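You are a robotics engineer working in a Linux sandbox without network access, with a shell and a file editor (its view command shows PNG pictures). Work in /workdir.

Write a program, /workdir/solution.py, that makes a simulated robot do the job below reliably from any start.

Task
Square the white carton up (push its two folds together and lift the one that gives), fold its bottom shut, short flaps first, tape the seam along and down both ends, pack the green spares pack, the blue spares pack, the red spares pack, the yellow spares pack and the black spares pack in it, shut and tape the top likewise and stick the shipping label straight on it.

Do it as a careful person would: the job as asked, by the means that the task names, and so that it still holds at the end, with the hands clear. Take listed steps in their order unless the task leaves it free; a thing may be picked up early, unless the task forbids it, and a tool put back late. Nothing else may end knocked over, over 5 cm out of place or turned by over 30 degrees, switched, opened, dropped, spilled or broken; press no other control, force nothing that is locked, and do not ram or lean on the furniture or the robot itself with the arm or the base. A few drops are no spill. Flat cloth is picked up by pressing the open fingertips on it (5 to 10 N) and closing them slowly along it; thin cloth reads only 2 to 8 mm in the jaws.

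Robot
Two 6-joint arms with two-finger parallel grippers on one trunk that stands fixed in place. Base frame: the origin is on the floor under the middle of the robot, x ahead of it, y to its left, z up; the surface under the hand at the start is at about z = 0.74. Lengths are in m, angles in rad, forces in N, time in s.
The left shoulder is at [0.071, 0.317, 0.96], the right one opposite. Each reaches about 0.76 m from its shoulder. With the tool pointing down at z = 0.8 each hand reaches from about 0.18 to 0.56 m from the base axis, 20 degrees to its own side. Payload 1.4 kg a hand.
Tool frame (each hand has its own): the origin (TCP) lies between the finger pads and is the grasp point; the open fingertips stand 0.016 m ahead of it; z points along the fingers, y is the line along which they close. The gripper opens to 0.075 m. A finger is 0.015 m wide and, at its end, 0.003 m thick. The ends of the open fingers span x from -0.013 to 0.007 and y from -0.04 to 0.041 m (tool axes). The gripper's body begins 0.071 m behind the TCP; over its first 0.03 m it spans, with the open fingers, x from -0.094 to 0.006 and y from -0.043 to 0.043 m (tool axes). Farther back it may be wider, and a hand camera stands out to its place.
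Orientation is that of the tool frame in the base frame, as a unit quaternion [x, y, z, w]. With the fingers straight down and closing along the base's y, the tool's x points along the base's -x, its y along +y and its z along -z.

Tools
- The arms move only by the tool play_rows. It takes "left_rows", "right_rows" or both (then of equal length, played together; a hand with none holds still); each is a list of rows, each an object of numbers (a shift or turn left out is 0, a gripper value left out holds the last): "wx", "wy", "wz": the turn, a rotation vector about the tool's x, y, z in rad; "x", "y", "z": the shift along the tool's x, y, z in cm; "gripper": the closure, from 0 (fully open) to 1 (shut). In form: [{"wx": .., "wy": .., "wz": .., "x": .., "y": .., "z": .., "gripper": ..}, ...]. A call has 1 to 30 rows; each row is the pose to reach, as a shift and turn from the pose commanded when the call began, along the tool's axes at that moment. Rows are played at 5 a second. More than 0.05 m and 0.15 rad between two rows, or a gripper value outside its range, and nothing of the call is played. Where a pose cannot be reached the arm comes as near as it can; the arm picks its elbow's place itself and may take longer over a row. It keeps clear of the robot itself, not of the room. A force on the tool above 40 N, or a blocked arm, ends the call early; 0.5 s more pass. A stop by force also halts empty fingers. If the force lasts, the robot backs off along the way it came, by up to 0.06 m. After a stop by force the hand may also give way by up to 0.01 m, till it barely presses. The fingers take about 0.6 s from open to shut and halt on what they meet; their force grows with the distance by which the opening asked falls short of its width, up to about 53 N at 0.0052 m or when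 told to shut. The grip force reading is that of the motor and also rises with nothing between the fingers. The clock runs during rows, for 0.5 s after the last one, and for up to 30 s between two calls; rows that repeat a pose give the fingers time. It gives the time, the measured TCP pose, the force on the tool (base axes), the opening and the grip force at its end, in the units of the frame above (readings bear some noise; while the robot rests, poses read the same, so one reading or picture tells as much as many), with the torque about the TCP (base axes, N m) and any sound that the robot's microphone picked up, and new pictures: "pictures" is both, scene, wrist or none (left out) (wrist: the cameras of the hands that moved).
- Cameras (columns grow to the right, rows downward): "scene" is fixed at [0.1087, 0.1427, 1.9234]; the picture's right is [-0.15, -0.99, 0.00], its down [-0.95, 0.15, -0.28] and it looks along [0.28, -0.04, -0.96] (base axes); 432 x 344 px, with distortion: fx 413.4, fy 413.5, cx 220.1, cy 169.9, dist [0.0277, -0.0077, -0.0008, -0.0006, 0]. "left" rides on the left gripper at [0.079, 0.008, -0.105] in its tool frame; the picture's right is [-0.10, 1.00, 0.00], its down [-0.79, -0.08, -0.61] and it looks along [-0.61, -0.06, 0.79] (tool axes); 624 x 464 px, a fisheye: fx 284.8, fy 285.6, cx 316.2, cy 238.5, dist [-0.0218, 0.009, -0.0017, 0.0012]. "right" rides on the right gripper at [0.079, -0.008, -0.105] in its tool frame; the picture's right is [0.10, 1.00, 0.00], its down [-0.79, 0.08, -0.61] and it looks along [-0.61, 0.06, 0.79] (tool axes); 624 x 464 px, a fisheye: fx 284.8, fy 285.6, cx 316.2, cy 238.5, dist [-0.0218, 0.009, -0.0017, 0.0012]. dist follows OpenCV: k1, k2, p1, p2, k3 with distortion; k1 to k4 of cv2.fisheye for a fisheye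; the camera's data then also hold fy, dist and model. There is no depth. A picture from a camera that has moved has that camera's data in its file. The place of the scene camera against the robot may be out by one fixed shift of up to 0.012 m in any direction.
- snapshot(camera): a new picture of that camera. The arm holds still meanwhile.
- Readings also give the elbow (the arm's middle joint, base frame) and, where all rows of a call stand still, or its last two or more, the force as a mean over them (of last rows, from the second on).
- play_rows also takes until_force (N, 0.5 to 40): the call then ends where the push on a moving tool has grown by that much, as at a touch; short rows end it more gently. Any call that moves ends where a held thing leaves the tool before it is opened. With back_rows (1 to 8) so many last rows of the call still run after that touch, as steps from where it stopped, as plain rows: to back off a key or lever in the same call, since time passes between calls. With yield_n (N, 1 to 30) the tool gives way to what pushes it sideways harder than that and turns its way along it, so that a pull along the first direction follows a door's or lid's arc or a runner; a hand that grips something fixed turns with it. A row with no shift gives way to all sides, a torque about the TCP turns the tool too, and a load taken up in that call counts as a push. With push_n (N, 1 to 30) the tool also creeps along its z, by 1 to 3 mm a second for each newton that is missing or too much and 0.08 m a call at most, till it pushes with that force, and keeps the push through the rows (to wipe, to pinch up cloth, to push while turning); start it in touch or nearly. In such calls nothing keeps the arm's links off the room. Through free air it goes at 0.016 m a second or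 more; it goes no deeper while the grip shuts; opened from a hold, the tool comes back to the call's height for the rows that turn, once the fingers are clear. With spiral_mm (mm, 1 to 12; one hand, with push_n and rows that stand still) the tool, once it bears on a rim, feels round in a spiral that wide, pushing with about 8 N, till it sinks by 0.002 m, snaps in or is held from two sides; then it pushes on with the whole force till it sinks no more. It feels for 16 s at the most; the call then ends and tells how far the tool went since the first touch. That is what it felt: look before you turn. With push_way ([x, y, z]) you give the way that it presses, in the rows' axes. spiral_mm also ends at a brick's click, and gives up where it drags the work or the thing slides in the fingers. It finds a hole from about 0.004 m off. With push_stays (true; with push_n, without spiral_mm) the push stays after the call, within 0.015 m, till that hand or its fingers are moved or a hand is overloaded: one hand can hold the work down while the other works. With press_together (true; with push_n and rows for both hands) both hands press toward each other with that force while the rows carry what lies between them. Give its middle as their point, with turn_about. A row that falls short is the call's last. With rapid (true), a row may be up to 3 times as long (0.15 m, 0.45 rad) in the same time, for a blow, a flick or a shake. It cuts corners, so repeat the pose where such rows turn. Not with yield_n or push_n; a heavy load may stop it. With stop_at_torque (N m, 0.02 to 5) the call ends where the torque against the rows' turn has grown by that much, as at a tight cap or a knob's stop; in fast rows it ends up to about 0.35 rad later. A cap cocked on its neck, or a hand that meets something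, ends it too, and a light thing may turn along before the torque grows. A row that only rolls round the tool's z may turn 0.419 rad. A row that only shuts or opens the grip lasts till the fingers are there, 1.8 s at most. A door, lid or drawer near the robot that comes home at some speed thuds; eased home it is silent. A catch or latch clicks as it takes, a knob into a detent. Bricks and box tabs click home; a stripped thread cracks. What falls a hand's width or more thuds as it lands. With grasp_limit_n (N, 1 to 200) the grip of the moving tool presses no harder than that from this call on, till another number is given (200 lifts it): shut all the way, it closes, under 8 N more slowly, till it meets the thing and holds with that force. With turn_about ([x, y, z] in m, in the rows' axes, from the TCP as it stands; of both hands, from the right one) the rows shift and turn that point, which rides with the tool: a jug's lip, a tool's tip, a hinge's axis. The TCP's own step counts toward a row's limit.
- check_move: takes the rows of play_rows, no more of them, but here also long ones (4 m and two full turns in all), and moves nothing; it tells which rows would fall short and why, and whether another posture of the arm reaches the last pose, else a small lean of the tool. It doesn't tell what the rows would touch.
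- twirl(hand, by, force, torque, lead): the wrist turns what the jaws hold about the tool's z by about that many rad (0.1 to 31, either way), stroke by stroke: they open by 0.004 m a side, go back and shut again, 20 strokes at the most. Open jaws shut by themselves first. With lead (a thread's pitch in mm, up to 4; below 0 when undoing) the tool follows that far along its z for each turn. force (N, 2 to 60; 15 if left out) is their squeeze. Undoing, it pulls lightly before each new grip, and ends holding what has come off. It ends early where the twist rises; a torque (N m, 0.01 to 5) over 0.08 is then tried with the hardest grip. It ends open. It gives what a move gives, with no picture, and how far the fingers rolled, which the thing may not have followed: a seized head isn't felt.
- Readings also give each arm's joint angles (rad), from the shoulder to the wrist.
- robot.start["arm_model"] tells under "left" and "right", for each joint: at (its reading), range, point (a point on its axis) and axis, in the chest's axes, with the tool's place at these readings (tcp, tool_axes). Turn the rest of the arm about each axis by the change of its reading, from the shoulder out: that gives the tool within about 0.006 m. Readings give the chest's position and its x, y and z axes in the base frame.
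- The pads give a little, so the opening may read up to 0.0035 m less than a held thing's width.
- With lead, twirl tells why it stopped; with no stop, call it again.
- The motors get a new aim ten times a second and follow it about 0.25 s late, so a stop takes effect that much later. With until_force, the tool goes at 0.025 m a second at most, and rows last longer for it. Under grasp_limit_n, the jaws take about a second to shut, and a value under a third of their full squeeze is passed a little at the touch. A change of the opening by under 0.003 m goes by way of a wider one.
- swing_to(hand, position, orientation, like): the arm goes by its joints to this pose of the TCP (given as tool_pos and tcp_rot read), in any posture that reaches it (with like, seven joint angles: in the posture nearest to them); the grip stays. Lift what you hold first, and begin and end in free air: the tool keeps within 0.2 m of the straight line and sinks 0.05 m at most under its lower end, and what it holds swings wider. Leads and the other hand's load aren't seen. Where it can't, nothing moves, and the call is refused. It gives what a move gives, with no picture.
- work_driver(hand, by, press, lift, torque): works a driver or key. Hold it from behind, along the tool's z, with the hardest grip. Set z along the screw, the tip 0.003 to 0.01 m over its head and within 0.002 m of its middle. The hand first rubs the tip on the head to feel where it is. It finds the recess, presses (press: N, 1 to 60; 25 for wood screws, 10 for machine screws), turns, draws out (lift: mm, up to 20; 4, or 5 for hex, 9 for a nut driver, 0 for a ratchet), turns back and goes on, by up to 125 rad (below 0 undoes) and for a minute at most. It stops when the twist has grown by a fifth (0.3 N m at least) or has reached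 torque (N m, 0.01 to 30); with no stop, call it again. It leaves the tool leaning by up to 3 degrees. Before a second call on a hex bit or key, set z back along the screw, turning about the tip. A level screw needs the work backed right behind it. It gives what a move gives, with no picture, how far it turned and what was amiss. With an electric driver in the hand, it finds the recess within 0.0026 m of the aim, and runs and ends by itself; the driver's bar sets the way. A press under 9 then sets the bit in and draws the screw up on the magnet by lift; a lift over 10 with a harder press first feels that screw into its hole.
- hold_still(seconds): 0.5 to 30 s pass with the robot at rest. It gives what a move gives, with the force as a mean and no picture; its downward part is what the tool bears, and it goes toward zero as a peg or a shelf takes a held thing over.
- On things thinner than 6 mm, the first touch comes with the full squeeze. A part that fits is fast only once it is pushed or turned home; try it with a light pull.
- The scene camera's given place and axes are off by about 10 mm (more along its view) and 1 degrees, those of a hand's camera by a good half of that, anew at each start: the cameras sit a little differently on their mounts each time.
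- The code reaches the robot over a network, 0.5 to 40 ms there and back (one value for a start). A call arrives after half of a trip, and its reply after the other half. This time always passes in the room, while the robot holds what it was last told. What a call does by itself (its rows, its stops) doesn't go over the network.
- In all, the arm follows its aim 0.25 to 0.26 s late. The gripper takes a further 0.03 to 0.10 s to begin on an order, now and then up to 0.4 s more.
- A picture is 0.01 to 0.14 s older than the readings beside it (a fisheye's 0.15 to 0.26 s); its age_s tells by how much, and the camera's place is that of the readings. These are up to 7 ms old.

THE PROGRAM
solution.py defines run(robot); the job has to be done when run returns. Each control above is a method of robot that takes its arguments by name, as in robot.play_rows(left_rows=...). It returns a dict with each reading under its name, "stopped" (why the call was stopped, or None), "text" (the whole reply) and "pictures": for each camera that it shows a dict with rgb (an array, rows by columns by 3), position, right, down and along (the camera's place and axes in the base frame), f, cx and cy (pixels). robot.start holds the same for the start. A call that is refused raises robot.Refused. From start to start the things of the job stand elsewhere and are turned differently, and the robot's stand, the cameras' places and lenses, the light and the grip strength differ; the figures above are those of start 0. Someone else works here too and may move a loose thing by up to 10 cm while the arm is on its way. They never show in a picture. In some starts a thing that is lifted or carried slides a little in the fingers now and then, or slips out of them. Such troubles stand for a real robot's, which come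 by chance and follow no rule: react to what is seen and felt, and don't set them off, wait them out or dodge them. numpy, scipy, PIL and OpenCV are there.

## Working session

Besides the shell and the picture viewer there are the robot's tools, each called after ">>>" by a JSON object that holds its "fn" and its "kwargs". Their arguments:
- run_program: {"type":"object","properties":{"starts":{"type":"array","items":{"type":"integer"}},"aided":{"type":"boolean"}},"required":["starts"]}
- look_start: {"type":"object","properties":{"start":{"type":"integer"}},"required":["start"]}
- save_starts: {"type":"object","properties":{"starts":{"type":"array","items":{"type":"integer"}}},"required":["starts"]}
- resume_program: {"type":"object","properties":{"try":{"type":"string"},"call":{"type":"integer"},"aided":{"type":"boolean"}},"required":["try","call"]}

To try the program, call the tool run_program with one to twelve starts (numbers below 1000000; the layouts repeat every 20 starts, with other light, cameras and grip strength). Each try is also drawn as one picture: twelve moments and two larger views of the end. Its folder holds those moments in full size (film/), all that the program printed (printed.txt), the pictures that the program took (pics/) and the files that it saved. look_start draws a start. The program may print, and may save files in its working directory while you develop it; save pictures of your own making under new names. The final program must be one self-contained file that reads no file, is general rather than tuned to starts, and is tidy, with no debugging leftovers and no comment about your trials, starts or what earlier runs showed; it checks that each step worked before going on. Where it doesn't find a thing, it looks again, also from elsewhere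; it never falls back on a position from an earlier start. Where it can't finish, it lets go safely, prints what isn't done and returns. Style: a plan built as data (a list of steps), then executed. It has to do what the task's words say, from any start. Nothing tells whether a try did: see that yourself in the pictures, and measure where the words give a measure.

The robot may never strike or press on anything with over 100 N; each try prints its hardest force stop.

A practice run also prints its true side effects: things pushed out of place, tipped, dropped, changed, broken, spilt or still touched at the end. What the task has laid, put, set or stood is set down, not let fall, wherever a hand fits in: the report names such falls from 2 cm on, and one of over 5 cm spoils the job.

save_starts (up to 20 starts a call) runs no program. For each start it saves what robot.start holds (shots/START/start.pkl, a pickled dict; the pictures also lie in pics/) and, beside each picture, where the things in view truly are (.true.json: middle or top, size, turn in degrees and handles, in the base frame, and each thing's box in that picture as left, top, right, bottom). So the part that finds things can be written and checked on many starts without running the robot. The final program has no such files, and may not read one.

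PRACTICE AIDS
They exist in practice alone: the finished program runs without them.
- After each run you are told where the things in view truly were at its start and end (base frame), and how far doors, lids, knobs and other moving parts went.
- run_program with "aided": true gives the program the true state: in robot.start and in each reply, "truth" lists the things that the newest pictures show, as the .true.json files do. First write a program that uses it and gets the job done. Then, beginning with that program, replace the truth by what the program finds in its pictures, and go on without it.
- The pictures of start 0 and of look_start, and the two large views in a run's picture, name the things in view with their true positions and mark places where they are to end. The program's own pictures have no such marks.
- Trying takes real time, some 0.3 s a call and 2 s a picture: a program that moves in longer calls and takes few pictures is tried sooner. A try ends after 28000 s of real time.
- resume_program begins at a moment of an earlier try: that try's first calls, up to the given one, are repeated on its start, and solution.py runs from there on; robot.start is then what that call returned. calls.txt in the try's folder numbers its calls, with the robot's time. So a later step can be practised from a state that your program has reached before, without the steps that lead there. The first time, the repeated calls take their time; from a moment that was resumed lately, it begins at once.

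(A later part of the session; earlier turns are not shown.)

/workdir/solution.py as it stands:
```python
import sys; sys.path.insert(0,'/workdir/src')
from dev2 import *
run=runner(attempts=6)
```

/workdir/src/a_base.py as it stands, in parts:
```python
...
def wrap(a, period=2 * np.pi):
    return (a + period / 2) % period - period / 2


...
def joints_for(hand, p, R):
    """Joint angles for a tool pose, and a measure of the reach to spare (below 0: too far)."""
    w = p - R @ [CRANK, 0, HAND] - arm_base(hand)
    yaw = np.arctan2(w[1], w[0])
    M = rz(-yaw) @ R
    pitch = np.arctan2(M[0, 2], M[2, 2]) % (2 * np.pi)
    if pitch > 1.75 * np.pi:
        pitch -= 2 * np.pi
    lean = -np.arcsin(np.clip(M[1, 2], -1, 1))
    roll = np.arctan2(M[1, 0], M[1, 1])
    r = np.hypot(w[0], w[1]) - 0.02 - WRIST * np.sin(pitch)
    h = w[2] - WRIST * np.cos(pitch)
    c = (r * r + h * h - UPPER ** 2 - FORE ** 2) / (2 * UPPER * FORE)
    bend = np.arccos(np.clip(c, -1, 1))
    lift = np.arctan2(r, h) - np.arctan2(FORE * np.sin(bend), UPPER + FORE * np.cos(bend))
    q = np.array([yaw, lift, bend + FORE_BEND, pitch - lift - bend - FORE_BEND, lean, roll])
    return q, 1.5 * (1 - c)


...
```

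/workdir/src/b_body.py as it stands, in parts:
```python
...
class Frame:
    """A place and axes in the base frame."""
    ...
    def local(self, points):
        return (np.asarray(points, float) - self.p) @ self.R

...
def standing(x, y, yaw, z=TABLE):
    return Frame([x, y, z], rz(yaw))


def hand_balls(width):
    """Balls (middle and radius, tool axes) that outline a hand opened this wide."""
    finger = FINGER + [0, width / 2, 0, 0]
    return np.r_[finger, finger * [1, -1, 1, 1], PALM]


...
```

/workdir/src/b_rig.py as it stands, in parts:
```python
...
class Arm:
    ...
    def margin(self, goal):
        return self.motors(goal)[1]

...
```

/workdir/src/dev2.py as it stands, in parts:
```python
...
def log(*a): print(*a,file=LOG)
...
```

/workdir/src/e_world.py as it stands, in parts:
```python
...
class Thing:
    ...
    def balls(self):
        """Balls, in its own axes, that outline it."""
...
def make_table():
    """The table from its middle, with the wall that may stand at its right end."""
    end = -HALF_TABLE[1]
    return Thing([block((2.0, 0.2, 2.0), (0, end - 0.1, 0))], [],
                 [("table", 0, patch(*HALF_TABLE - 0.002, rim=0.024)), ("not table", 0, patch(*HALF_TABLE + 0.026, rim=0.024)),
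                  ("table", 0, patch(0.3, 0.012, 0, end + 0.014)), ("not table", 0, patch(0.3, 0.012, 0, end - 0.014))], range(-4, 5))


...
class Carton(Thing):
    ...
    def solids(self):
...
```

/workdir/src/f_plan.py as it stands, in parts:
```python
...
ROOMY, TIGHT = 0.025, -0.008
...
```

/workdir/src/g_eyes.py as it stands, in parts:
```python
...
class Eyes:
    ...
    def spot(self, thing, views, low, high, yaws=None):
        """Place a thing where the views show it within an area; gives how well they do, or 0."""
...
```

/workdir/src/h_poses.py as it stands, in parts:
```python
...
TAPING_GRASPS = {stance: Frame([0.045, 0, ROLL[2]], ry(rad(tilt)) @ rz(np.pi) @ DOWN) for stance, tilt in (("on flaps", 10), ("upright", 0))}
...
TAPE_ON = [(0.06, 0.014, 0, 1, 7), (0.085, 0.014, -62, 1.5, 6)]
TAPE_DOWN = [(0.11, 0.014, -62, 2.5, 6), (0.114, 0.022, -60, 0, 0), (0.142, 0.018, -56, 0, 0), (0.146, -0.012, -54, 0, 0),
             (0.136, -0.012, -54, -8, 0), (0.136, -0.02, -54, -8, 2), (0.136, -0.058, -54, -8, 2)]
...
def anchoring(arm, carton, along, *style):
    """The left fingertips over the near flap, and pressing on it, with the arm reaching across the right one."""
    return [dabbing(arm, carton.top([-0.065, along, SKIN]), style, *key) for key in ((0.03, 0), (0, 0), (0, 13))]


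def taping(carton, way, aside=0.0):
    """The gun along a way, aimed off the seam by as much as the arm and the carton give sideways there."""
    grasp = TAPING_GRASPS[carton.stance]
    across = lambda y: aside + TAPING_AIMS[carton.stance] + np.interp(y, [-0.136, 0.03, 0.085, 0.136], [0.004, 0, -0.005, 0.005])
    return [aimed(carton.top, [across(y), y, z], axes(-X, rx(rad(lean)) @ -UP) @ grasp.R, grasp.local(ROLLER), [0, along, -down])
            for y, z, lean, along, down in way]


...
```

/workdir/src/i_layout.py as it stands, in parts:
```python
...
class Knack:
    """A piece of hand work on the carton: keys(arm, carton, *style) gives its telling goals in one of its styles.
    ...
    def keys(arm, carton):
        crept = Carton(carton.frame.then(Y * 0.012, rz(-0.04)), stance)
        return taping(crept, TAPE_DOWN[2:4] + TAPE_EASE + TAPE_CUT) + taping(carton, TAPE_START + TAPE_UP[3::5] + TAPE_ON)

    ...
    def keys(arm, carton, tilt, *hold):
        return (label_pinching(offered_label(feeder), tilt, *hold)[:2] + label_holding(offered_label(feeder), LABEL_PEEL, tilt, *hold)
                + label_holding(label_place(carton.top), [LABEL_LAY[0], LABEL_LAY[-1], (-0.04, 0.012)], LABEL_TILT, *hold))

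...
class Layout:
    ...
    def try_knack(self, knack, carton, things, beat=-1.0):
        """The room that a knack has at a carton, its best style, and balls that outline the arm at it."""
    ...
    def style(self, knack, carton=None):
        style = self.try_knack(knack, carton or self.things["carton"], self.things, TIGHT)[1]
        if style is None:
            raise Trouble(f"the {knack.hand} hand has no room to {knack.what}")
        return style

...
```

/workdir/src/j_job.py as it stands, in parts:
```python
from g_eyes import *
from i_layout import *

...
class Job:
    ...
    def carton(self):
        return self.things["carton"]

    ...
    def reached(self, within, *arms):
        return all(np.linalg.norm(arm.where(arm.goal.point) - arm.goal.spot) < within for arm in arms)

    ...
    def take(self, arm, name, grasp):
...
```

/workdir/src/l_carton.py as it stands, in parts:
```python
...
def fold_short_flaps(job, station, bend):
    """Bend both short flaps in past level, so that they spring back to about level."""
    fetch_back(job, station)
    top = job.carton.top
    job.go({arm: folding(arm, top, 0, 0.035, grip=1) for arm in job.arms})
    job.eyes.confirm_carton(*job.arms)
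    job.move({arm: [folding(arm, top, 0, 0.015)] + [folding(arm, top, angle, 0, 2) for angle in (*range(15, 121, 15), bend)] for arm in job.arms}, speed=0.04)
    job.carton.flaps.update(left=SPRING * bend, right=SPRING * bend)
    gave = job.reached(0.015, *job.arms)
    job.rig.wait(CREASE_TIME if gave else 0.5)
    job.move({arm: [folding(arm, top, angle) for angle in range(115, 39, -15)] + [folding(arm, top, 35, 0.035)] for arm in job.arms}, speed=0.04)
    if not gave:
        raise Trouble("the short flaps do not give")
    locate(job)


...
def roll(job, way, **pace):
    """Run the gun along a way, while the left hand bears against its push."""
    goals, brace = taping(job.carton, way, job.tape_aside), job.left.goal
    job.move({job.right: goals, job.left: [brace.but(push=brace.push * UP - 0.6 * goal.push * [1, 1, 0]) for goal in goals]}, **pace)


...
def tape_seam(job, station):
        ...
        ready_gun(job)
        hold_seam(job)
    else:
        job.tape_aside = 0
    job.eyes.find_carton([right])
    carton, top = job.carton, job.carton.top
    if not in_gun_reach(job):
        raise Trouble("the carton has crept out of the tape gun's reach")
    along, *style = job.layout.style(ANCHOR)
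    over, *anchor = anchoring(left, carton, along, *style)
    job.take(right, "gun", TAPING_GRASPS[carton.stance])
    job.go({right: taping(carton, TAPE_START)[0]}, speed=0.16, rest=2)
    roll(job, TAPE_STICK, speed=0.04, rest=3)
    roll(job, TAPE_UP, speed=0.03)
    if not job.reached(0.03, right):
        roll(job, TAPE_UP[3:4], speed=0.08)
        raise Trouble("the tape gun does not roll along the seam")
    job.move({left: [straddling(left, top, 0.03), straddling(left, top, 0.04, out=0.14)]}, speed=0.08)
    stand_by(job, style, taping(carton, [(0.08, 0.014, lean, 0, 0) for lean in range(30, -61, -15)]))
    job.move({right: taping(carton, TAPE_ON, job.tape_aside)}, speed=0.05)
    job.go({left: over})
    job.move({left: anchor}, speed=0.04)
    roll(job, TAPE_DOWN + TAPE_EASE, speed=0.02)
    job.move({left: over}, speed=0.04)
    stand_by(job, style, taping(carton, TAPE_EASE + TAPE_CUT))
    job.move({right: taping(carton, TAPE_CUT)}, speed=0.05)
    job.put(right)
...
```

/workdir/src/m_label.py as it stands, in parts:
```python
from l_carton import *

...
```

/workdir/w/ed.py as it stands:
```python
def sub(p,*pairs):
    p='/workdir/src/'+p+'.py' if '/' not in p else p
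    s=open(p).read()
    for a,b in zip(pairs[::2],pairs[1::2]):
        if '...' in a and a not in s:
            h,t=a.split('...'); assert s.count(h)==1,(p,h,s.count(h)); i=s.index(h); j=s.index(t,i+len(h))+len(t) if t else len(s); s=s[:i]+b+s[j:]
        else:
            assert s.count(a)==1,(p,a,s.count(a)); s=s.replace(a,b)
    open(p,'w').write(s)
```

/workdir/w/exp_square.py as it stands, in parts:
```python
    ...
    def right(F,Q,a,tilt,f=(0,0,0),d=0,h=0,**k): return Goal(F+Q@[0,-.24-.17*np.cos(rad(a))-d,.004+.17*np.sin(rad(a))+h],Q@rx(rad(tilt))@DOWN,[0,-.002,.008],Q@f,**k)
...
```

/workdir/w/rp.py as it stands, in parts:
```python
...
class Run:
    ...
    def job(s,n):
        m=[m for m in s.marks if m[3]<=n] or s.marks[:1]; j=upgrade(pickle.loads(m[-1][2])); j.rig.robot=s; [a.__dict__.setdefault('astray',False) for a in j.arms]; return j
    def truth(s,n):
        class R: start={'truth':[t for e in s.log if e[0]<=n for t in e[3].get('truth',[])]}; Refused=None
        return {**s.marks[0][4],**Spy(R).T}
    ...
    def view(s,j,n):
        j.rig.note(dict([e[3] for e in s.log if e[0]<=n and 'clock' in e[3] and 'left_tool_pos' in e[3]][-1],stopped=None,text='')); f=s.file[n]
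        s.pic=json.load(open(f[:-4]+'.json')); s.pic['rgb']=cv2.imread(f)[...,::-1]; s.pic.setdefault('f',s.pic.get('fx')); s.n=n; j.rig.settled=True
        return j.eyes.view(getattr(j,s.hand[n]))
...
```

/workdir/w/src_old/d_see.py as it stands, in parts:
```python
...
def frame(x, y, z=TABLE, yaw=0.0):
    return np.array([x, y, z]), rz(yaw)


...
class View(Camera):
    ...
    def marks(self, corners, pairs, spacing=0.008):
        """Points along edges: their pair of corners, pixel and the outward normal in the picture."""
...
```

```bash
cd /workdir/w; cat > t1.py <<'E'
from rp import *
for d in sorted(glob.glob('/workdir/runs/096*')):
    if not os.path.exists(d+'/log.pkl'): continue
    r=Run(os.path.basename(d)); 
    if len(r.marks)<9: continue
    n=r.marks[8][3]; j=r.job(n); T=r.truth(n+8)['inside']; j.carton.frame=standing(*T['top'][:2],rad(wrap(T['yaw']+90,180)))
    o=[j.layout.try_knack(ANCHOR,j.carton,j.things,TIGHT)[:2]]
    g=j.things.pop('gun'); j.right.load=(g.weight,TAPING_GRASPS['on flaps'].local(g.centre)); t0=time.time()
    o.append(j.layout.try_knack(ANCHOR,j.carton,j.things,TIGHT)[:2]); t1=time.time()
    K=cp.copy(ANCHOR); K.styles=list(product((-0.01,-0.04,0.025,-0.07,0.06),(15,19,23,27,31,35,40),(-15,-3,10,22,35),(0,-25,-50,-75,-100,-125))); K.enough=.03
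    o.append(j.layout.try_knack(K,j.carton,j.things,TIGHT)[:2])
    print(d[-7:],j.carton.frame.p[:2],'%.0f'%np.degrees(j.carton.frame.yaw),[(round(a*1000),b) for a,b in o],'%.1f'%(t1-t0))
E
python t1.py
```

```text
start57 [ 0.45  -0.014] 9 [(16, (-0.01, 27, 22, -75)), (12, (0.025, 27, 22, -50)), (12, (0.025, 27, 22, -50))] 0.3
start65 [ 0.477 -0.03 ] 8 [(18, (0.025, 27, 22, -50)), (14, (0.025, 27, 22, -50)), (14, (0.025, 27, 22, -50))] 0.3
start67 [ 0.474 -0.088] -3 [(17, (-0.01, 19, 10, -75)), (17, (-0.01, 19, 10, -75)), (17, (-0.01, 19, 10, -75))] 0.3
start68 [ 0.474 -0.075] 3 [(11, (0.025, 27, 10, -25)), (7, (0.025, 27, 10, -25)), (10, (0.06, 23, 22, -25))] 0.3
start69 [ 0.467 -0.055] 2 [(20, (-0.04, 23, 10, -100)), (18, (-0.01, 27, 10, -50)), (18, (-0.01, 27, 10, -50))] 0.3
start70 [ 0.479 -0.028] 8 [(15, (-0.01, 31, 22, -50)), (13, (-0.01, 35, 22, -25)), (13, (-0.01, 35, 22, -25))] 0.3
start71 [ 0.473 -0.075] 2 [(14, (0.025, 19, 22, -75)), (10, (0.025, 23, 22, -50)), (11, (0.025, 19, 22, -75))] 0.3
start72 [ 0.471 -0.092] -4 [(13, (-0.04, 19, -3, -100)), (10, (-0.04, 19, -3, -100)), (11, (-0.01, 15, 10, -75))] 0.3
start73 [ 0.458 -0.053] 3 [(18, (-0.01, 27, 10, -50)), (16, (0.025, 19, 22, -75)), (16, (0.025, 19, 22, -75))] 0.3
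start75 [ 0.479 -0.037] 7 [(16, (-0.01, 27, 22, -75)), (13, (0.025, 27, 22, -50)), (13, (0.025, 27, 22, -50))] 0.3
```

```bash
cd /workdir/w; sed -n 23,28p ../src/h_poses.py; sed -n '/^def outward/,/^$/p' ../src/h_poses.py; grep -n "STICTION =\|STIFFNESS =" ../src/*.py; cat > t1.py <<'E'
from rp import *
for d in sorted(glob.glob('/workdir/runs/096*')):
    if not os.path.exists(d+'/log.pkl'): continue
    r=Run(os.path.basename(d)); 
    if len(r.marks)<9: continue
    n=r.marks[8][3]; j=r.job(n); T=r.truth(n+8)['inside']; j.carton.frame=standing(*T['top'][:2],rad(wrap(T['yaw']+90,180)))
    old=j.layout.try_knack(ANCHOR,j.carton,j.things,TIGHT)[1]; o=[]
    g=j.things.pop('gun'); j.right.load=(g.weight,TAPING_GRASPS['on flaps'].local(g.centre)); t0=time.time()
    K=cp.copy(ANCHOR); K.beside=lambda c:taping(c,TAPE_ON[-1:]+TAPE_DOWN); K.keys=lambda *w: ANCHOR.keys(*w)+anchoring(*w)[2:]
    for st in ([old],ANCHOR.styles,list(product((-0.01,-0.04,0.025,-0.07,0.06,-.1),(15,19,23,27,31,35,40),(-15,-3,10,22,35),(0,-25,-50,-75,-100,-125)))):
        K.styles=st; o.append(j.layout.try_knack(K,j.carton,j.things,-1)[:2])
    for lean in (-55,-48):
        K.styles=ANCHOR.styles; K.beside=lambda c:taping(c,[(y,z,max(l,lean) if y<.13 else l,a,b) for y,z,l,a,b in TAPE_ON[-1:]+TAPE_DOWN]); o.append(j.layout.try_knack(K,j.carton,j.things,-1)[:2])
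    print(d[-7:],[(round(a*1000),b) for a,b in o])
E
python t1.py
```

```text
TAPE_UP = [(-0.136, -0.013, 15, 7, 0), (-0.138, -0.01, 15, 0, 0), (-0.142, 0.004, 15, 0, 0), (-0.134, 0.025, 15, 0, 0), (-0.108, 0.026, 15, 0, 0),
           (-0.108, 0.014, 15, 0, 7), (-0.06, 0.014, 15, 0, 7), (0, 0.014, 25, 0, 6.5), (0.03, 0.014, 32, 0, 6.5)]
TAPE_ON = [(0.06, 0.014, 0, 1, 7), (0.085, 0.014, -62, 1.5, 6)]
TAPE_DOWN = [(0.11, 0.014, -62, 2.5, 6), (0.114, 0.022, -60, 0, 0), (0.142, 0.018, -56, 0, 0), (0.146, -0.012, -54, 0, 0),
             (0.136, -0.012, -54, -8, 0), (0.136, -0.02, -54, -8, 2), (0.136, -0.058, -54, -8, 2)]
TAPE_EASE = [(0.143, -0.058, -54, 0, 0)]
def outward(arm, spot, tilt, lean=0, roll=0):
    """Tool axes: the fingers down, tilted away from the shoulder, leaned sideways and rolled."""
    x, y, _ = spot - arm_base(arm.hand)
    return rz(np.arctan2(y, x)) @ ry(-rad(tilt)) @ rx(rad(lean)) @ DOWN @ rz(rad(roll))

../src/b_rig.py:3:STIFFNESS = np.array([250.0, 250.0, 250.0, 12.0, 12.0, 10.0])
../src/b_rig.py:4:STICTION = rad([0.08, 0.2, 0.2, 0.45, 0.55, 0.45])
start57 [(11, (-0.01, 27, 22, -75)), (11, (-0.01, 27, 22, -75)), (11, (-0.01, 27, 22, -75)), (-1, (-0.01, 27, 22, -50)), (-17, (-0.04, 31, 22, -25))]
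start65 [(8, (0.025, 27, 22, -50)), (8, (-0.01, 27, 22, -75)), (12, (0.06, 23, 35, -50)), (-3, (-0.01, 31, 22, -25)), (-19, (-0.04, 31, 22, -25))]
start67 [(16, (-0.01, 19, 10, -75)), (16, (-0.01, 19, 10, -75)), (16, (-0.01, 19, 10, -75)), (2, (-0.01, 19, 10, -75)), (-16, (-0.01, 23, 10, -25))]
start68 [(0, (0.025, 27, 10, -25)), (4, (-0.01, 31, 10, -25)), (5, (0.06, 23, 22, -25)), (-9, (-0.01, 27, 22, -25)), (-25, (-0.01, 23, 22, -25))]
start69 [(12, (-0.04, 23, 10, -100)), (16, (-0.01, 27, 10, -50)), (16, (-0.01, 27, 10, -50)), (5, (0.025, 23, 22, -25)), (-13, (-0.04, 23, 22, -75))]
start70 [(10, (-0.01, 31, 22, -50)), (9, (-0.01, 27, 22, -75)), (13, (0.06, 23, 35, -50)), (-4, (-0.01, 31, 22, -25)), (-21, (-0.04, 31, 22, -25))]
start71 [(9, (0.025, 19, 22, -75)), (9, (0.025, 19, 22, -75)), (9, (0.025, 19, 22, -75)), (-7, (-0.01, 23, 22, -50)), (-25, (-0.01, 27, 22, -25))]
start72 [(3, (-0.04, 19, -3, -100)), (5, (-0.01, 19, 10, -75)), (7, (-0.01, 15, 10, -75)), (-3, (-0.01, 19, 10, -75)), (-16, (0.025, 19, 10, -50))]
start73 [(13, (-0.01, 27, 10, -50)), (14, (0.025, 19, 22, -75)), (14, (0.025, 19, 22, -75)), (1, (0.025, 23, 22, -25)), (-15, (-0.01, 23, 22, -25))]
start75 [(8, (-0.01, 27, 22, -75)), (9, (0.025, 27, 22, -25)), (9, (0.025, 27, 22, -25)), (-4, (-0.04, 31, 22, -50)), (-18, (-0.04, 31, 22, -25))]
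```

```bash
cd /workdir/w; cat > t1.py <<'E'
from rp import *
first=True
for d in sorted(glob.glob('/workdir/runs/096*')):
    if not os.path.exists(d+'/log.pkl'): continue
    r=Run(os.path.basename(d)); 
    if len(r.marks)<9: continue
    n=r.marks[8][3]; j=r.job(n); T=r.truth(n+8)['inside']; j.carton.frame=standing(*T['top'][:2],rad(wrap(T['yaw']+90,180))); o=[]
    g=j.things.pop('gun'); G=TAPING_GRASPS['on flaps']; j.right.load=(g.weight,G.local(g.centre)); t0=time.time()
    if first:
      for st in TAPING_GRASPS:
        c=j.carton if st=='on flaps' else j.layout.stations['top']; G=TAPING_GRASPS[st]
        for key in [(0.11,.014,-62,0,0),(0.11,.014,-66,0,0),(.114,.022,-60,0,0),(.114,.022,-66,0,0),(.142,.018,-56,0,0),(.142,.018,-62,0,0),(.146,-.012,-54,0,0),(.136,-.058,-54,0,0)]:
            goal=taping(c,[key])[0]; F=Frame(goal.p,goal.R); roll=c.top.local(F(G.local(ROLL))); hb=F.balls(hand_balls(.022)); hl=c.top.local(hb[:,:3]); hd=c.top.local(F(G.local(g.solids[0])))
            print(st,key[:3],'roll',roll[1:],'%.3f'%(roll[2]-.053),'hand low %.3f'%(hl[:,2]-hb[:,3]).min(),'handle %.3f'%hd[:,2].min(),'m %.2f'%j.right.margin(goal))
    first=False
    K=cp.copy(ANCHOR); K.keys=lambda *w: ANCHOR.keys(*w)+anchoring(*w)[2:]
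    for L in ((-62,-62,-60,-56),(-62,-62,-64,-60),(-65,-65,-66,-61),(-67,-67,-68,-63)):
        W=TAPE_ON[-1:]+TAPE_DOWN; W=[(y,z,l,a,b) for (y,z,_,a,b),l in zip(W,L)]+W[4:]
        K.beside=lambda c:taping(c,W); o.append((*j.layout.try_knack(K,j.carton,j.things,-1)[:2],min(map(j.right.margin,taping(j.carton,W)))))
    print(d[-7:],[(round(a*1000),'%.2f'%m) for a,b,m in o],o[2][1])
E
python t1.py
```

```text
on flaps (0.11, 0.014, -62) roll [0.173 0.112] 0.059 hand low 0.060 handle 0.110 m 0.50
on flaps (0.11, 0.014, -66) roll [0.18  0.108] 0.055 hand low 0.056 handle 0.100 m 0.45
on flaps (0.114, 0.022, -60) roll [0.174 0.122] 0.069 hand low 0.070 handle 0.123 m 0.48
on flaps (0.114, 0.022, -66) roll [0.184 0.116] 0.063 hand low 0.064 handle 0.108 m 0.39
on flaps (0.142, 0.018, -56) roll [0.195 0.122] 0.069 hand low 0.070 handle 0.128 m 0.26
on flaps (0.142, 0.018, -62) roll [0.205 0.116] 0.063 hand low 0.064 handle 0.114 m 0.16
on flaps (0.146, -0.012, -54) roll [0.195 0.094] 0.041 hand low 0.042 handle 0.103 m 0.32
on flaps (0.136, -0.058, -54) roll [0.185 0.048] -0.005 hand low -0.004 handle 0.057 m 0.47
upright (0.11, 0.014, -62) roll [0.173 0.112] 0.059 hand low 0.069 handle 0.110 m 0.44
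upright (0.11, 0.014, -66) roll [0.18  0.108] 0.055 hand low 0.064 handle 0.100 m 0.44
upright (0.114, 0.022, -60) roll [0.174 0.122] 0.069 hand low 0.080 handle 0.123 m 0.44
upright (0.114, 0.022, -66) roll [0.184 0.116] 0.063 hand low 0.072 handle 0.108 m 0.43
upright (0.142, 0.018, -56) roll [0.195 0.122] 0.069 hand low 0.081 handle 0.128 m 0.44
upright (0.142, 0.018, -62) roll [0.205 0.116] 0.063 hand low 0.073 handle 0.114 m 0.30
upright (0.146, -0.012, -54) roll [0.195 0.094] 0.041 hand low 0.053 handle 0.103 m 0.44
upright (0.136, -0.058, -54) roll [0.185 0.048] -0.005 hand low 0.007 handle 0.057 m 0.45
start57 [(11, '0.26'), (16, '0.20'), (18, '0.18'), (19, '0.15')] (-0.01, 27, 22, -75)
start65 [(8, '0.29'), (16, '0.23'), (20, '0.21'), (20, '0.18')] (0.025, 27, 22, -50)
start67 [(16, '0.14'), (17, '0.07'), (17, '0.05'), (19, '0.02')] (-0.04, 23, -3, -75)
start68 [(4, '0.43'), (8, '0.37'), (14, '0.35'), (17, '0.32')] (-0.01, 31, 10, -50)
start69 [(16, '0.19'), (19, '0.13'), (20, '0.11'), (20, '0.08')] (-0.04, 27, 10, -75)
start70 [(9, '0.26'), (15, '0.19'), (19, '0.18'), (19, '0.15')] (0.025, 31, 22, -50)
start71 [(9, '0.41'), (12, '0.35'), (14, '0.33'), (20, '0.30')] (-0.01, 27, 10, -75)
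start72 [(5, '0.11'), (10, '0.04'), (17, '0.02'), (18, '-0.05')] (-0.04, 19, -3, -100)
start73 [(14, '0.30'), (16, '0.23'), (20, '0.21'), (19, '0.18')] (-0.01, 27, 10, -50)
start75 [(9, '0.23'), (15, '0.17'), (19, '0.15'), (22, '0.12')] (-0.01, 27, 22, -75)
```

```bash
cd /workdir/w; cat > e1.py <<'E'
from ed import *
sub('h_poses','(0.085, 0.014, -62, 1.5, 6)','(0.085, 0.014, -66, 1.5, 6)','(0.11, 0.014, -62, 2.5, 6), (0.114, 0.022, -60, 0, 0), (0.142, 0.018, -56, 0, 0)','(0.11, 0.014, -66, 2.5, 6), (0.114, 0.022, -67, 0, 0), (0.142, 0.018, -59, 0, 0)')
sub('a_base','return q, 1.5 * (1 - c)','return q, 1.2 * (0.985 - c)')
sub('i_layout','''ANCHOR = Knack(...enough=0.02)''','''ANCHOR = Knack("left", "hold the carton down", lambda *where: anchoring(*where) + [anchoring(*where)[2].but(push=np.array([0, 3, -13]))],
               product((-0.01, -0.04, 0.025), (27, 31, 23, 35, 19), (10, 22, -3), (-50, -25, -75, -100)),
               beside=lambda carton: taping(carton, TAPE_ON[-1:] + TAPE_DOWN), enough=0.016)''')
sub('l_carton','''    along, *style = job.layout.style(ANCHOR)
    over, *anchor = anchoring(left, carton, along, *style)
    job.take(right, "gun", TAPING_GRASPS[carton.stance])
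''','''    job.take(right, "gun", TAPING_GRASPS[carton.stance])
    along, *style = job.layout.style(ANCHOR)
    over, *anchor = anchoring(left, carton, along, *style)
''','gave = job.reached(0.015, *job.arms)','gave = job.reached(0.02, *job.arms)')
E
python e1.py; cat dry2.py
```

```text
"""dry run of the whole plan on surveyed layouts: dry2.py [-v] layouts..."""
import sys; sys.path[:0]=['/workdir/src','/workdir/w']
import os; os.environ['OMP_NUM_THREADS']=os.environ['OPENBLAS_NUM_THREADS']='1'
from dev2 import *
class Echo:
    class Refused(Exception): pass
    def __init__(s,start): s.start=start; s.r=dict(start); s.n=0
    def play_rows(s,**kw):
        for h in SIDE:
            for w in kw.get(h+'_rows',[]):
                rows=kw[h+'_rows']
                if 'gripper' in w:
                    t=[f.f_locals['thing'].width for f,_ in traceback.walk_stack(sys._getframe()) if f.f_code.co_name=='take']
                    s.r[h+'_gripper_width']=max(opening(w['gripper']),t[0] if t else .002)
        s.r['clock']+=len(rows)/5+.5; s.n+=1; return dict(s.r,stopped=None,heard='rip, snap')
    def swing_to(s,**k): return dict(s.r,stopped=None)
    def hold_still(s,seconds): s.r["clock"]+=seconds; return dict(s.r,stopped=None)
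def read(a,r):
    if not hasattr(a,'aim'): return read0(a,r)
    a.q=a.aim; a.width=r[a.hand+'_gripper_width']
read0=Arm.read; Arm.read=read
Eyes.view=lambda e,a:None; Eyes.spot=lambda *a,**k:20; g_eyes.overturned=lambda n:[]; Eyes.misfit=lambda *a:0; Eyes.match_carton=lambda e,v,c,s:(99+(c.slant=={2:2,25:25}.get(e.things['carton'].slant,90)),c)
for n,v in(('taped',1),('label_slant',0),('in_hand',None)): setattr(Eyes,n,lambda *a,v=v,**k:v)
play0=Rig.play
def play(g,paths,**k):
    P=J.planner
    for a,path in paths.items():
        hard=TRUNK+[b for n,t in J.things.items() if n!='carton' and not(where().split(':')[0] in('take','put','draw_near','lay_label','stow') and np.linalg.norm(t.frame.p[:2]-path[-1].p[:2])<.07+.1*('draw' in where() or 'label' in where())) for b in t.boxes()]
        for i,G in list(enumerate(path))[::-2]:
            o=g.other(a); B=P.posed(a,G); C=Carton(J.carton.frame,J.carton.stance,shut=90) if 'carton' in J.things else None
            for kind,v,lim in(('m',a.margin(G),.04),('hit',box_gaps(B[2:],hard).min(),.008),('arms',ball_gaps(B,P.posed(o,paths[o][i] if o in paths else None)).min(),.006),('box',box_gaps(np.delete(B[:PALM_END],FINGERS,0)[2:],J.carton.boxes()).min() if where().split(':')[0] not in('tip_over','squeeze','stow','shift','unclamp','fold_short_flaps') else 1,.004),('table',(np.delete(B[:PALM_END],FINGERS,0)@[0,0,1,-1]).min()-TABLE,.008)):
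                k_=(where(),a.hand[0]*(kind!='arms'),kind)
                if v<low.get(k_,lim): low[k_]=round(float(v),3)
    play0(g,paths,**k)
Rig.play=play
def setup(i):
    global J,low
    L=pickle.load(open('/workdir/w/layouts.pkl','rb'))[i]; E=Echo(pickle.load(open(f'/workdir/shots/{i}/start.pkl','rb'))); J=Job(E); low={}
    for n,p in L.items(): J.things[n]=t=Carton(None) if n=='carton' else make_pack(n) if n in PACKS else globals()['make_'+n](); t.frame=standing(*p)
    J.gun_home=J.things['gun'].frame
    return J,E
def draw(J):
    im=np.full((450,750,3),255,np.uint8); px=lambda p:np.int32(np.c_[(.8-p[:,1])*500,(.95-p[:,0])*500])
    for b,c in zip(J.layout.reserved,px(J.layout.reserved)): cv2.circle(im,c.tolist(),int(b[3]*500),(230,230,230),-1)
    cv2.polylines(im,[cv2.convexHull(px(J.things['table'].frame(block([*TABLE_SIZE,0],[*TABLE_SIZE/2,0]))))],1,(0,150,0))
    col={'green':(0,160,0),'blue':(255,0,0),'red':(0,0,255),'yellow':(0,200,200),'gun':(0,100,255)}
    for n,t in J.things.items():
        for f,w in((t.frame,2),(J.first[n],1)):
            for s in (Carton(None) if n=='carton' and w==1 else t).solids: cv2.polylines(im,[cv2.convexHull(px(f(s)))],1,col.get(n,(0,0,0)),w)
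    return im
def one(i):
    J,E=setup(i); o=f'{i}:'; t0=time.time(); J.first={n:t.frame for n,t in J.things.items()}; what='stations'; im=None
    try:
        J.rest(*J.arms); J.layout.choose_stations(); J.layout.choose_station('label',{'gun':J.things['gun']},[label_knack(J.things['feeder'])])
        for k,(what,action,*args) in list(enumerate(PLAN))[2:]:
            t=time.time(); c=E.r['clock']; action(J,*args)
            if '-v' in sys.argv or time.time()-t>15: o+=f' [{k} {time.time()-t:.0f}s sim {E.r["clock"]-c:.0f}]'
            if action is make_room: im=draw(J); G=J.things['gun']; o+=' '.join(f'{n[0]}({c.frame.p[0]*100:.0f},{c.frame.p[1]*100:.0f},{np.degrees(c.frame.yaw):.0f})' for n,c in [*J.layout.stations.items(),('G',G)])+' spare %.3f'%J.layout.spare(G)
        o+=' DONE'
    except Exception as e: o+=f'\n   FAIL {what}: {e!r} '+str([f'{f.name}:{f.lineno}' for f in traceback.extract_tb(sys.exc_info()[2])][1:5])
    cv2.imwrite(f'/tmp/lay{i:02d}.png',draw(J) if im is None else im)
    return o+f' sim {E.r["clock"]:.0f} calls {E.n} cpu {time.time()-t0:.0f}\n   '+'; '.join(f'{" ".join(k)} {v}' for k,v in low.items())
if __name__=='__main__':
    from multiprocessing import Pool
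    ids=[int(a) for a in sys.argv[1:] if a[0]!='-'] or sorted(pickle.load(open('/workdir/w/layouts.pkl','rb')))
    for r in Pool(2).imap(one,ids): print(r,flush=True)
```

```bash
cd /workdir/w; sed -i "s/block(\[\*TABLE_SIZE,0\],\[\*TABLE_SIZE\/2,0\])/block([*2*HALF_TABLE,0])/; s/'lay_label','stow'/'take_label','stow'/; s/t\[0\] if t else .002)/t[0] if t else .0003 if 'label' in where() else .002)/" dry2.py; cat > mklay.py <<'E'
from rp import *
L={}
for d in sorted(glob.glob('/workdir/runs/09[246]*')):
    if not os.path.exists(d+'/log.pkl'): continue
    r=Run(os.path.basename(d)); k=int(d.split('start')[1])
    j0=r.job(r.marks[0][3]); j=r.job(r.marks[1][3]); V=[r.view(j0,n) for n in r.file if n<=70]; t=make_table(); old=j.things['table'].frame
    m=j.eyes.spot(t,V,*SOUGHT['table'][1:]); j.things['table']=t
    print(k,k%20,'%.2f'%(m/8),t.frame.p[:2]-HALF_TABLE,round(np.degrees(t.frame.yaw)),end=' | ')
    L[k%20]={n:(*t.frame.p[:2],t.frame.yaw) for n,t in j.things.items()}
print(sorted(L)); pickle.dump(L,open('layouts.pkl','wb'))
E
python mklay.py; timeout 560 python dry2.py 2>&1 | cut -c1-330
```

```text
48 8 0.78 [ 0.303 -0.529] 0 | 49 9 0.75 [ 0.198 -0.478] 1 | 50 10 0.81 [ 0.201 -0.628] 0 | 51 11 0.78 [ 0.249 -0.679] 0 | 52 12 0.74 [ 0.252 -0.682] 0 | 53 13 0.70 [ 0.15  -0.682] -1 | 54 14 0.74 [ 0.3   -0.679] -1 | 55 15 0.79 [ 0.249 -0.475] 1 | 56 16 0.75 [ 0.303 -0.529] 0 | 59 19 0.81 [ 0.201 -0.583] 0 | 57 17 0.76 [ 0.252 -0.631] 0 | 58 18 0.73 [ 0.147 -0.631] 0 | 60 0 0.76 [ 0.249 -0.58 ] 0 | 61 1 0.61 [ 0.141 -0.676] 0 | 62 2 0.75 [ 0.153 -0.478] 1 | 63 3 0.72 [ 0.156 -0.532] 1 | 64 4 0.80 [ 0.198 -0.625] 0 | 65 5 0.80 [ 0.201 -0.577] 0 | 66 6 0.79 [ 0.201 -0.526] 0 | 67 7 0.77 [ 0.3   -0.586] 0 | 57 17 0.76 [ 0.252 -0.634] 0 | 61 1 0.69 [ 0.141 -0.679] 0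 | 65 5 0.80 [ 0.201 -0.577] 0 | 67 7 0.77 [ 0.3   -0.586] 0 | 68 8 0.82 [ 0.3   -0.529] 0 | 69 9 0.78 [ 0.198 -0.478] 1 | 70 10 0.76 [ 0.204 -0.634] 0 | 71 11 0.76 [ 0.252 -0.682] 0 | 72 12 0.76 [ 0.252 -0.676] 0 | 73 13 0.67 [ 0.147 -0.682] -1 | 75 15 0.80 [ 0.249 -0.475] 1 | [0, 1, 2, 3, 4, 5, 6, 7, 8, 9, 10, 11, 12, 13, 14, 15, 16, 17, 18, 19]
0:s(42,0,0) t(42,0,0) b(47,-8,4) p(44,8,0) t(47,-10,0) l(42,0,0) G(52,-36,-130) spare 0.036 DONE sim 894 calls 347 cpu 22
   fold_long_flap:216 r box -0.013; fold_long_flap:219 l m 0.039; fold_long_flap:220 l m 0.039; fold_long_flap:237 r box 0.002; stow:193 l m 0.038; stow:200 l m 0.038; tape_seam:317 l m -0.011; clamp:106 l m 0.024; slide:154 l m 0.024
1:s(42,0,0) t(42,0,0) b(47,-8,4) p(44,8,0) t(47,-10,0) l(42,0,0) G(26,-37,-100) spare 0.058 DONE sim 853 calls 332 cpu 18
   fold_long_flap:216 r box -0.013; fold_long_flap:219 l m 0.039; fold_long_flap:220 l m 0.039; fold_long_flap:237 r box 0.002; stand_by:267 l m 0.023; stow:193 l m 0.038; stow:200 l m 0.038; tape_seam:317 l m 0.008; clamp:106 l m 0.024; slide:154 l m 0.024
2:s(42,8,0) t(40,4,0) b(47,-4,10) p(44,8,0) t(47,-8,4) l(48,8,0) G(49,-39,60) spare 0.002 DONE sim 892 calls 343 cpu 34
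   clamp:104 r hit 0.001; clamp:106 r hit 0.002; fold_long_flap:216 r box -0.013; fold_long_flap:219 l m 0.011; fold_long_flap:220 l m 0.011; fold_long_flap:224 l m 0.016; fold_long_flap:237 r box 0.002; tape_seam:316  arms -0.004; put:88 l hit 0.008; stow:193 l m 0.038; stow:200 l m 0.038; fold_long_flap:218 l m 0.038; clamp:10
3:s(44,4,0) t(42,0,0) b(47,-4,10) p(44,8,0) t(47,-10,0) l(48,8,0) G(28,-21,-100) spare 0.036 DONE sim 834 calls 322 cpu 21
   fold_long_flap:216 r box -0.013; fold_long_flap:219 l m 0.011; fold_long_flap:220 l m 0.011; fold_long_flap:224 l m 0.016; fold_long_flap:237 r box 0.002; tape_seam:316  arms -0.004; stow:193 l m 0.038; stow:200 l m 0.038; tape_seam:308 r hit 0.008; clamp:106 l m 0.024; clamp:106 r hit 0.007; slide:154 r box 0.0; take_label:1
4:s(42,0,0) t(42,0,0) b(47,-8,4) p(44,8,0) t(47,-10,0) l(42,0,0) G(31,-33,-100) spare 0.037 DONE sim 848 calls 327 cpu 19
   fold_long_flap:216 r box -0.013; fold_long_flap:219 l m 0.039; fold_long_flap:220 l m 0.039; fold_long_flap:237 r box 0.002; hold_seam:246 l m 0.032; stow:193 l m 0.038; stow:200 l m 0.038; clamp:106 l m 0.024; slide:154 l m 0.024
5:s(42,0,0) t(42,0,0) b(47,-8,4) p(44,8,0) t(47,-10,0) l(36,0,0) G(56,-30,-90) spare 0.016 DONE sim 840 calls 321 cpu 27
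   fold_long_flap:216 r box -0.013; fold_long_flap:219 l m 0.039; fold_long_flap:220 l m 0.039; fold_long_flap:237 r box 0.002; tape_seam:308 r m -0.011; stow:193 l m 0.038; stow:200 l m 0.038; clamp:106 l m 0.024; slide:154 l m 0.031
6:s(42,0,0) t(42,0,0) b(43,-6,4) p(42,8,0) t(47,-10,0) l(42,4,0) G(31,-24,-100) spare 0.018 DONE sim 886 calls 349 cpu 29
   fold_long_flap:216 r box -0.013; fold_long_flap:237 r box 0.002; tape_seam:308 r hit 0.008; roll:273 r hit 0.002; clamp:106 l m 0.024; slide:154 r box 0.001; take_label:18 r hit 0.002
7:s(44,4,0) t(42,0,0) b(47,-8,4) p(44,8,0) t(47,-10,0) l(42,0,0) G(35,-30,-80) spare 0.026 DONE sim 899 calls 337 cpu 26
   fold_long_flap:216 r box -0.013; fold_long_flap:219 l m 0.039; fold_long_flap:220 l m 0.039; fold_long_flap:237 r box 0.002; tape_seam:317 l m 0.014; stow:193 l m 0.038; stow:200 l m 0.038; clamp:106 l m 0.024; slide:154 l m 0.024; take_label:18 r hit -0.001; take_label:21 r hit 0.001
8:s(44,4,0) t(42,0,0) b(47,-8,4) p(44,8,0) t(47,-10,0) l(42,0,0) G(32,-25,-70) spare 0.022 DONE sim 916 calls 343 cpu 30
   fold_long_flap:216 r box -0.013; fold_long_flap:219 l m 0.039; fold_long_flap:220 l m 0.039; fold_long_flap:237 r box 0.002; stow:193 l m 0.038; stow:200 l m 0.038; draw_near:100 l m 0.03; clamp:106 l m 0.024; slide:154 l m 0.024; take_label:18 r hit -0.001
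9:s(44,4,0) t(40,4,0) b(47,-4,10) p(44,8,0) t(45,-8,0) l(42,8,0) G(29,-19,-90) spare 0.021 DONE sim 862 calls 333 cpu 33
   fold_long_flap:216 r box -0.013; fold_long_flap:219 l m 0.011; fold_long_flap:220 l m 0.011; fold_long_flap:224 l m 0.016; fold_long_flap:237 r box 0.002; tape_seam:316  arms -0.004; clamp:106 r hit 0.004; unclamp:111 r hit -0.01; stow:193 l m 0.038; stow:200 l m 0.038; tape_seam:308 r hit 0.007; roll:273 r hit 0.0; clamp:104
10:s(42,0,0) t(42,0,0) b(47,-8,4) p(44,8,0) t(47,-10,0) l(42,0,0) G(25,-30,-80) spare 0.038 DONE sim 972 calls 373 cpu 23
   fold_long_flap:216 r box -0.013; fold_long_flap:219 l m 0.039; fold_long_flap:220 l m 0.039; fold_long_flap:237 r box 0.002; stow:193 l m 0.038; stow:200 l m 0.038; clamp:106 l m 0.024; slide:154 l m 0.024; take_label:18 r hit -0.003
11:s(42,0,0) t(42,0,0) b(47,-8,4) p(44,8,0) t(47,-10,0) l(42,0,0) G(37,-39,-100) spare 0.035 DONE sim 865 calls 342 cpu 20
   fold_long_flap:216 r box -0.013; fold_long_flap:219 l m 0.039; fold_long_flap:220 l m 0.039; fold_long_flap:237 r box 0.002; stow:193 l m 0.033; stow:200 l m 0.038; clamp:106 l m 0.024; slide:154 l m 0.024
12:s(42,0,0) t(42,0,0) b(47,-8,4) p(44,8,0) t(47,-10,0) l(42,0,0) G(40,-40,-110) spare 0.037 DONE sim 903 calls 360 cpu 22
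   fold_long_flap:216 r box -0.013; fold_long_flap:219 l m 0.039; fold_long_flap:220 l m 0.039; fold_long_flap:237 r box 0.002; stow:193 l m 0.038; stow:200 l m 0.038; clamp:106 l m 0.024; slide:154 l m 0.024
13:s(40,0,0) t(42,0,0) b(45,-8,4) p(44,8,0) t(45,-10,0) l(42,0,0) G(26,-37,-100) spare 0.046 DONE sim 824 calls 329 cpu 19
   back_up:17 l hit 0.006; fold_long_flap:216 r box -0.013; fold_long_flap:219 l m 0.026; fold_long_flap:220 l m 0.026; fold_long_flap:224 l m 0.031; fold_long_flap:237 r box 0.002; stow:193 l m 0.038; stow:200 l m 0.038; clamp:106 l m 0.003; slide:154 l m 0.019; slide:154 r box 0.003; take_label:18 r hit -0.002
14:s(42,0,0) t(42,0,0) b(47,-8,4) p(44,8,0) t(47,-10,0) l(42,0,0) G(44,-39,-110) spare 0.038 DONE sim 919 calls 357 cpu 22
   fold_long_flap:216 r box -0.013; fold_long_flap:219 l m 0.039; fold_long_flap:220 l m 0.039; fold_long_flap:237 r box 0.002; stow:193 l m 0.038; stow:200 l m 0.038; clamp:106 l m 0.024; slide:154 l m 0.024
15: [2 17s sim 11]s(44,4,0) t(42,0,0) b(47,-4,10) p(44,8,0) t(47,-10,0) l(45,8,0) G(29,-19,-80) spare 0.021 DONE sim 861 calls 321 cpu 39
   fold_long_flap:216 r box -0.013; fold_long_flap:219 l m 0.011; fold_long_flap:220 l m 0.011; fold_long_flap:224 l m 0.016; fold_long_flap:237 r box 0.002; tape_seam:316  arms -0.004; stow:193 l m 0.038; stow:200 l m 0.038; clamp:106 l m 0.024; slide:154 r box 0.0
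16:s(44,4,0) t(42,0,0) b(47,-8,4) p(44,8,0) t(47,-10,0) l(42,0,0) G(32,-25,-70) spare 0.022 DONE sim 971 calls 366 cpu 32
   fold_long_flap:216 r box -0.013; fold_long_flap:219 l m 0.039; fold_long_flap:220 l m 0.039; fold_long_flap:237 r box 0.002; stow:193 l m 0.038; stow:200 l m 0.038; clamp:106 l m 0.024; slide:154 l m 0.024
17:s(42,0,0) t(42,0,0) b(47,-8,4) p(44,8,0) t(47,-10,0) l(42,0,0) G(44,-36,-120) spare 0.035 DONE sim 843 calls 331 cpu 20
   fold_long_flap:216 r box -0.013; fold_long_flap:219 l m 0.039; fold_long_flap:220 l m 0.039; fold_long_flap:237 r box 0.002; stow:193 l m 0.038; stow:200 l m 0.038; tape_seam:317 l m 0.015; clamp:106 l m 0.024; slide:154 l m 0.024
18:s(42,0,0) t(42,0,0) b(47,-8,4) p(44,8,0) t(47,-10,0) l(42,0,0) G(26,-33,-100) spare 0.060 DONE sim 842 calls 322 cpu 20
   fold_long_flap:216 r box -0.013; fold_long_flap:219 l m 0.039; fold_long_flap:220 l m 0.039; fold_long_flap:237 r box 0.002; take:67 l hit 0.005; take:69 l hit 0.005; put:86 l hit 0.004; put:88 l hit 0.004; stow:193 l m 0.038; stow:200 l m 0.038; clamp:106 l m 0.024; slide:154 l m 0.024
19:s(42,0,0) t(42,0,0) b(47,-4,10) p(44,8,0) t(47,-10,0) l(36,0,0) G(29,-30,-90) spare 0.038 DONE sim 826 calls 320 cpu 20
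   fold_long_flap:216 r box -0.013; fold_long_flap:219 l m 0.011; fold_long_flap:220 l m 0.011; fold_long_flap:224 l m 0.016; fold_long_flap:237 r box 0.002; tape_seam:316  arms -0.004; stow:193 l m 0.038; stow:200 l m 0.038; tape_seam:308 r hit 0.008; clamp:106 l m 0.024; slide:154 l m 0.031
```

```bash
cd /workdir/w; python - <<'E'
from ed import *
sub('l_carton','for lean in range(30, -61, -15)]','for lean in np.linspace(30, -70, 7)]')
E
python build.py
```

```text
lines 2330 longest 165 twice set() unused []
```

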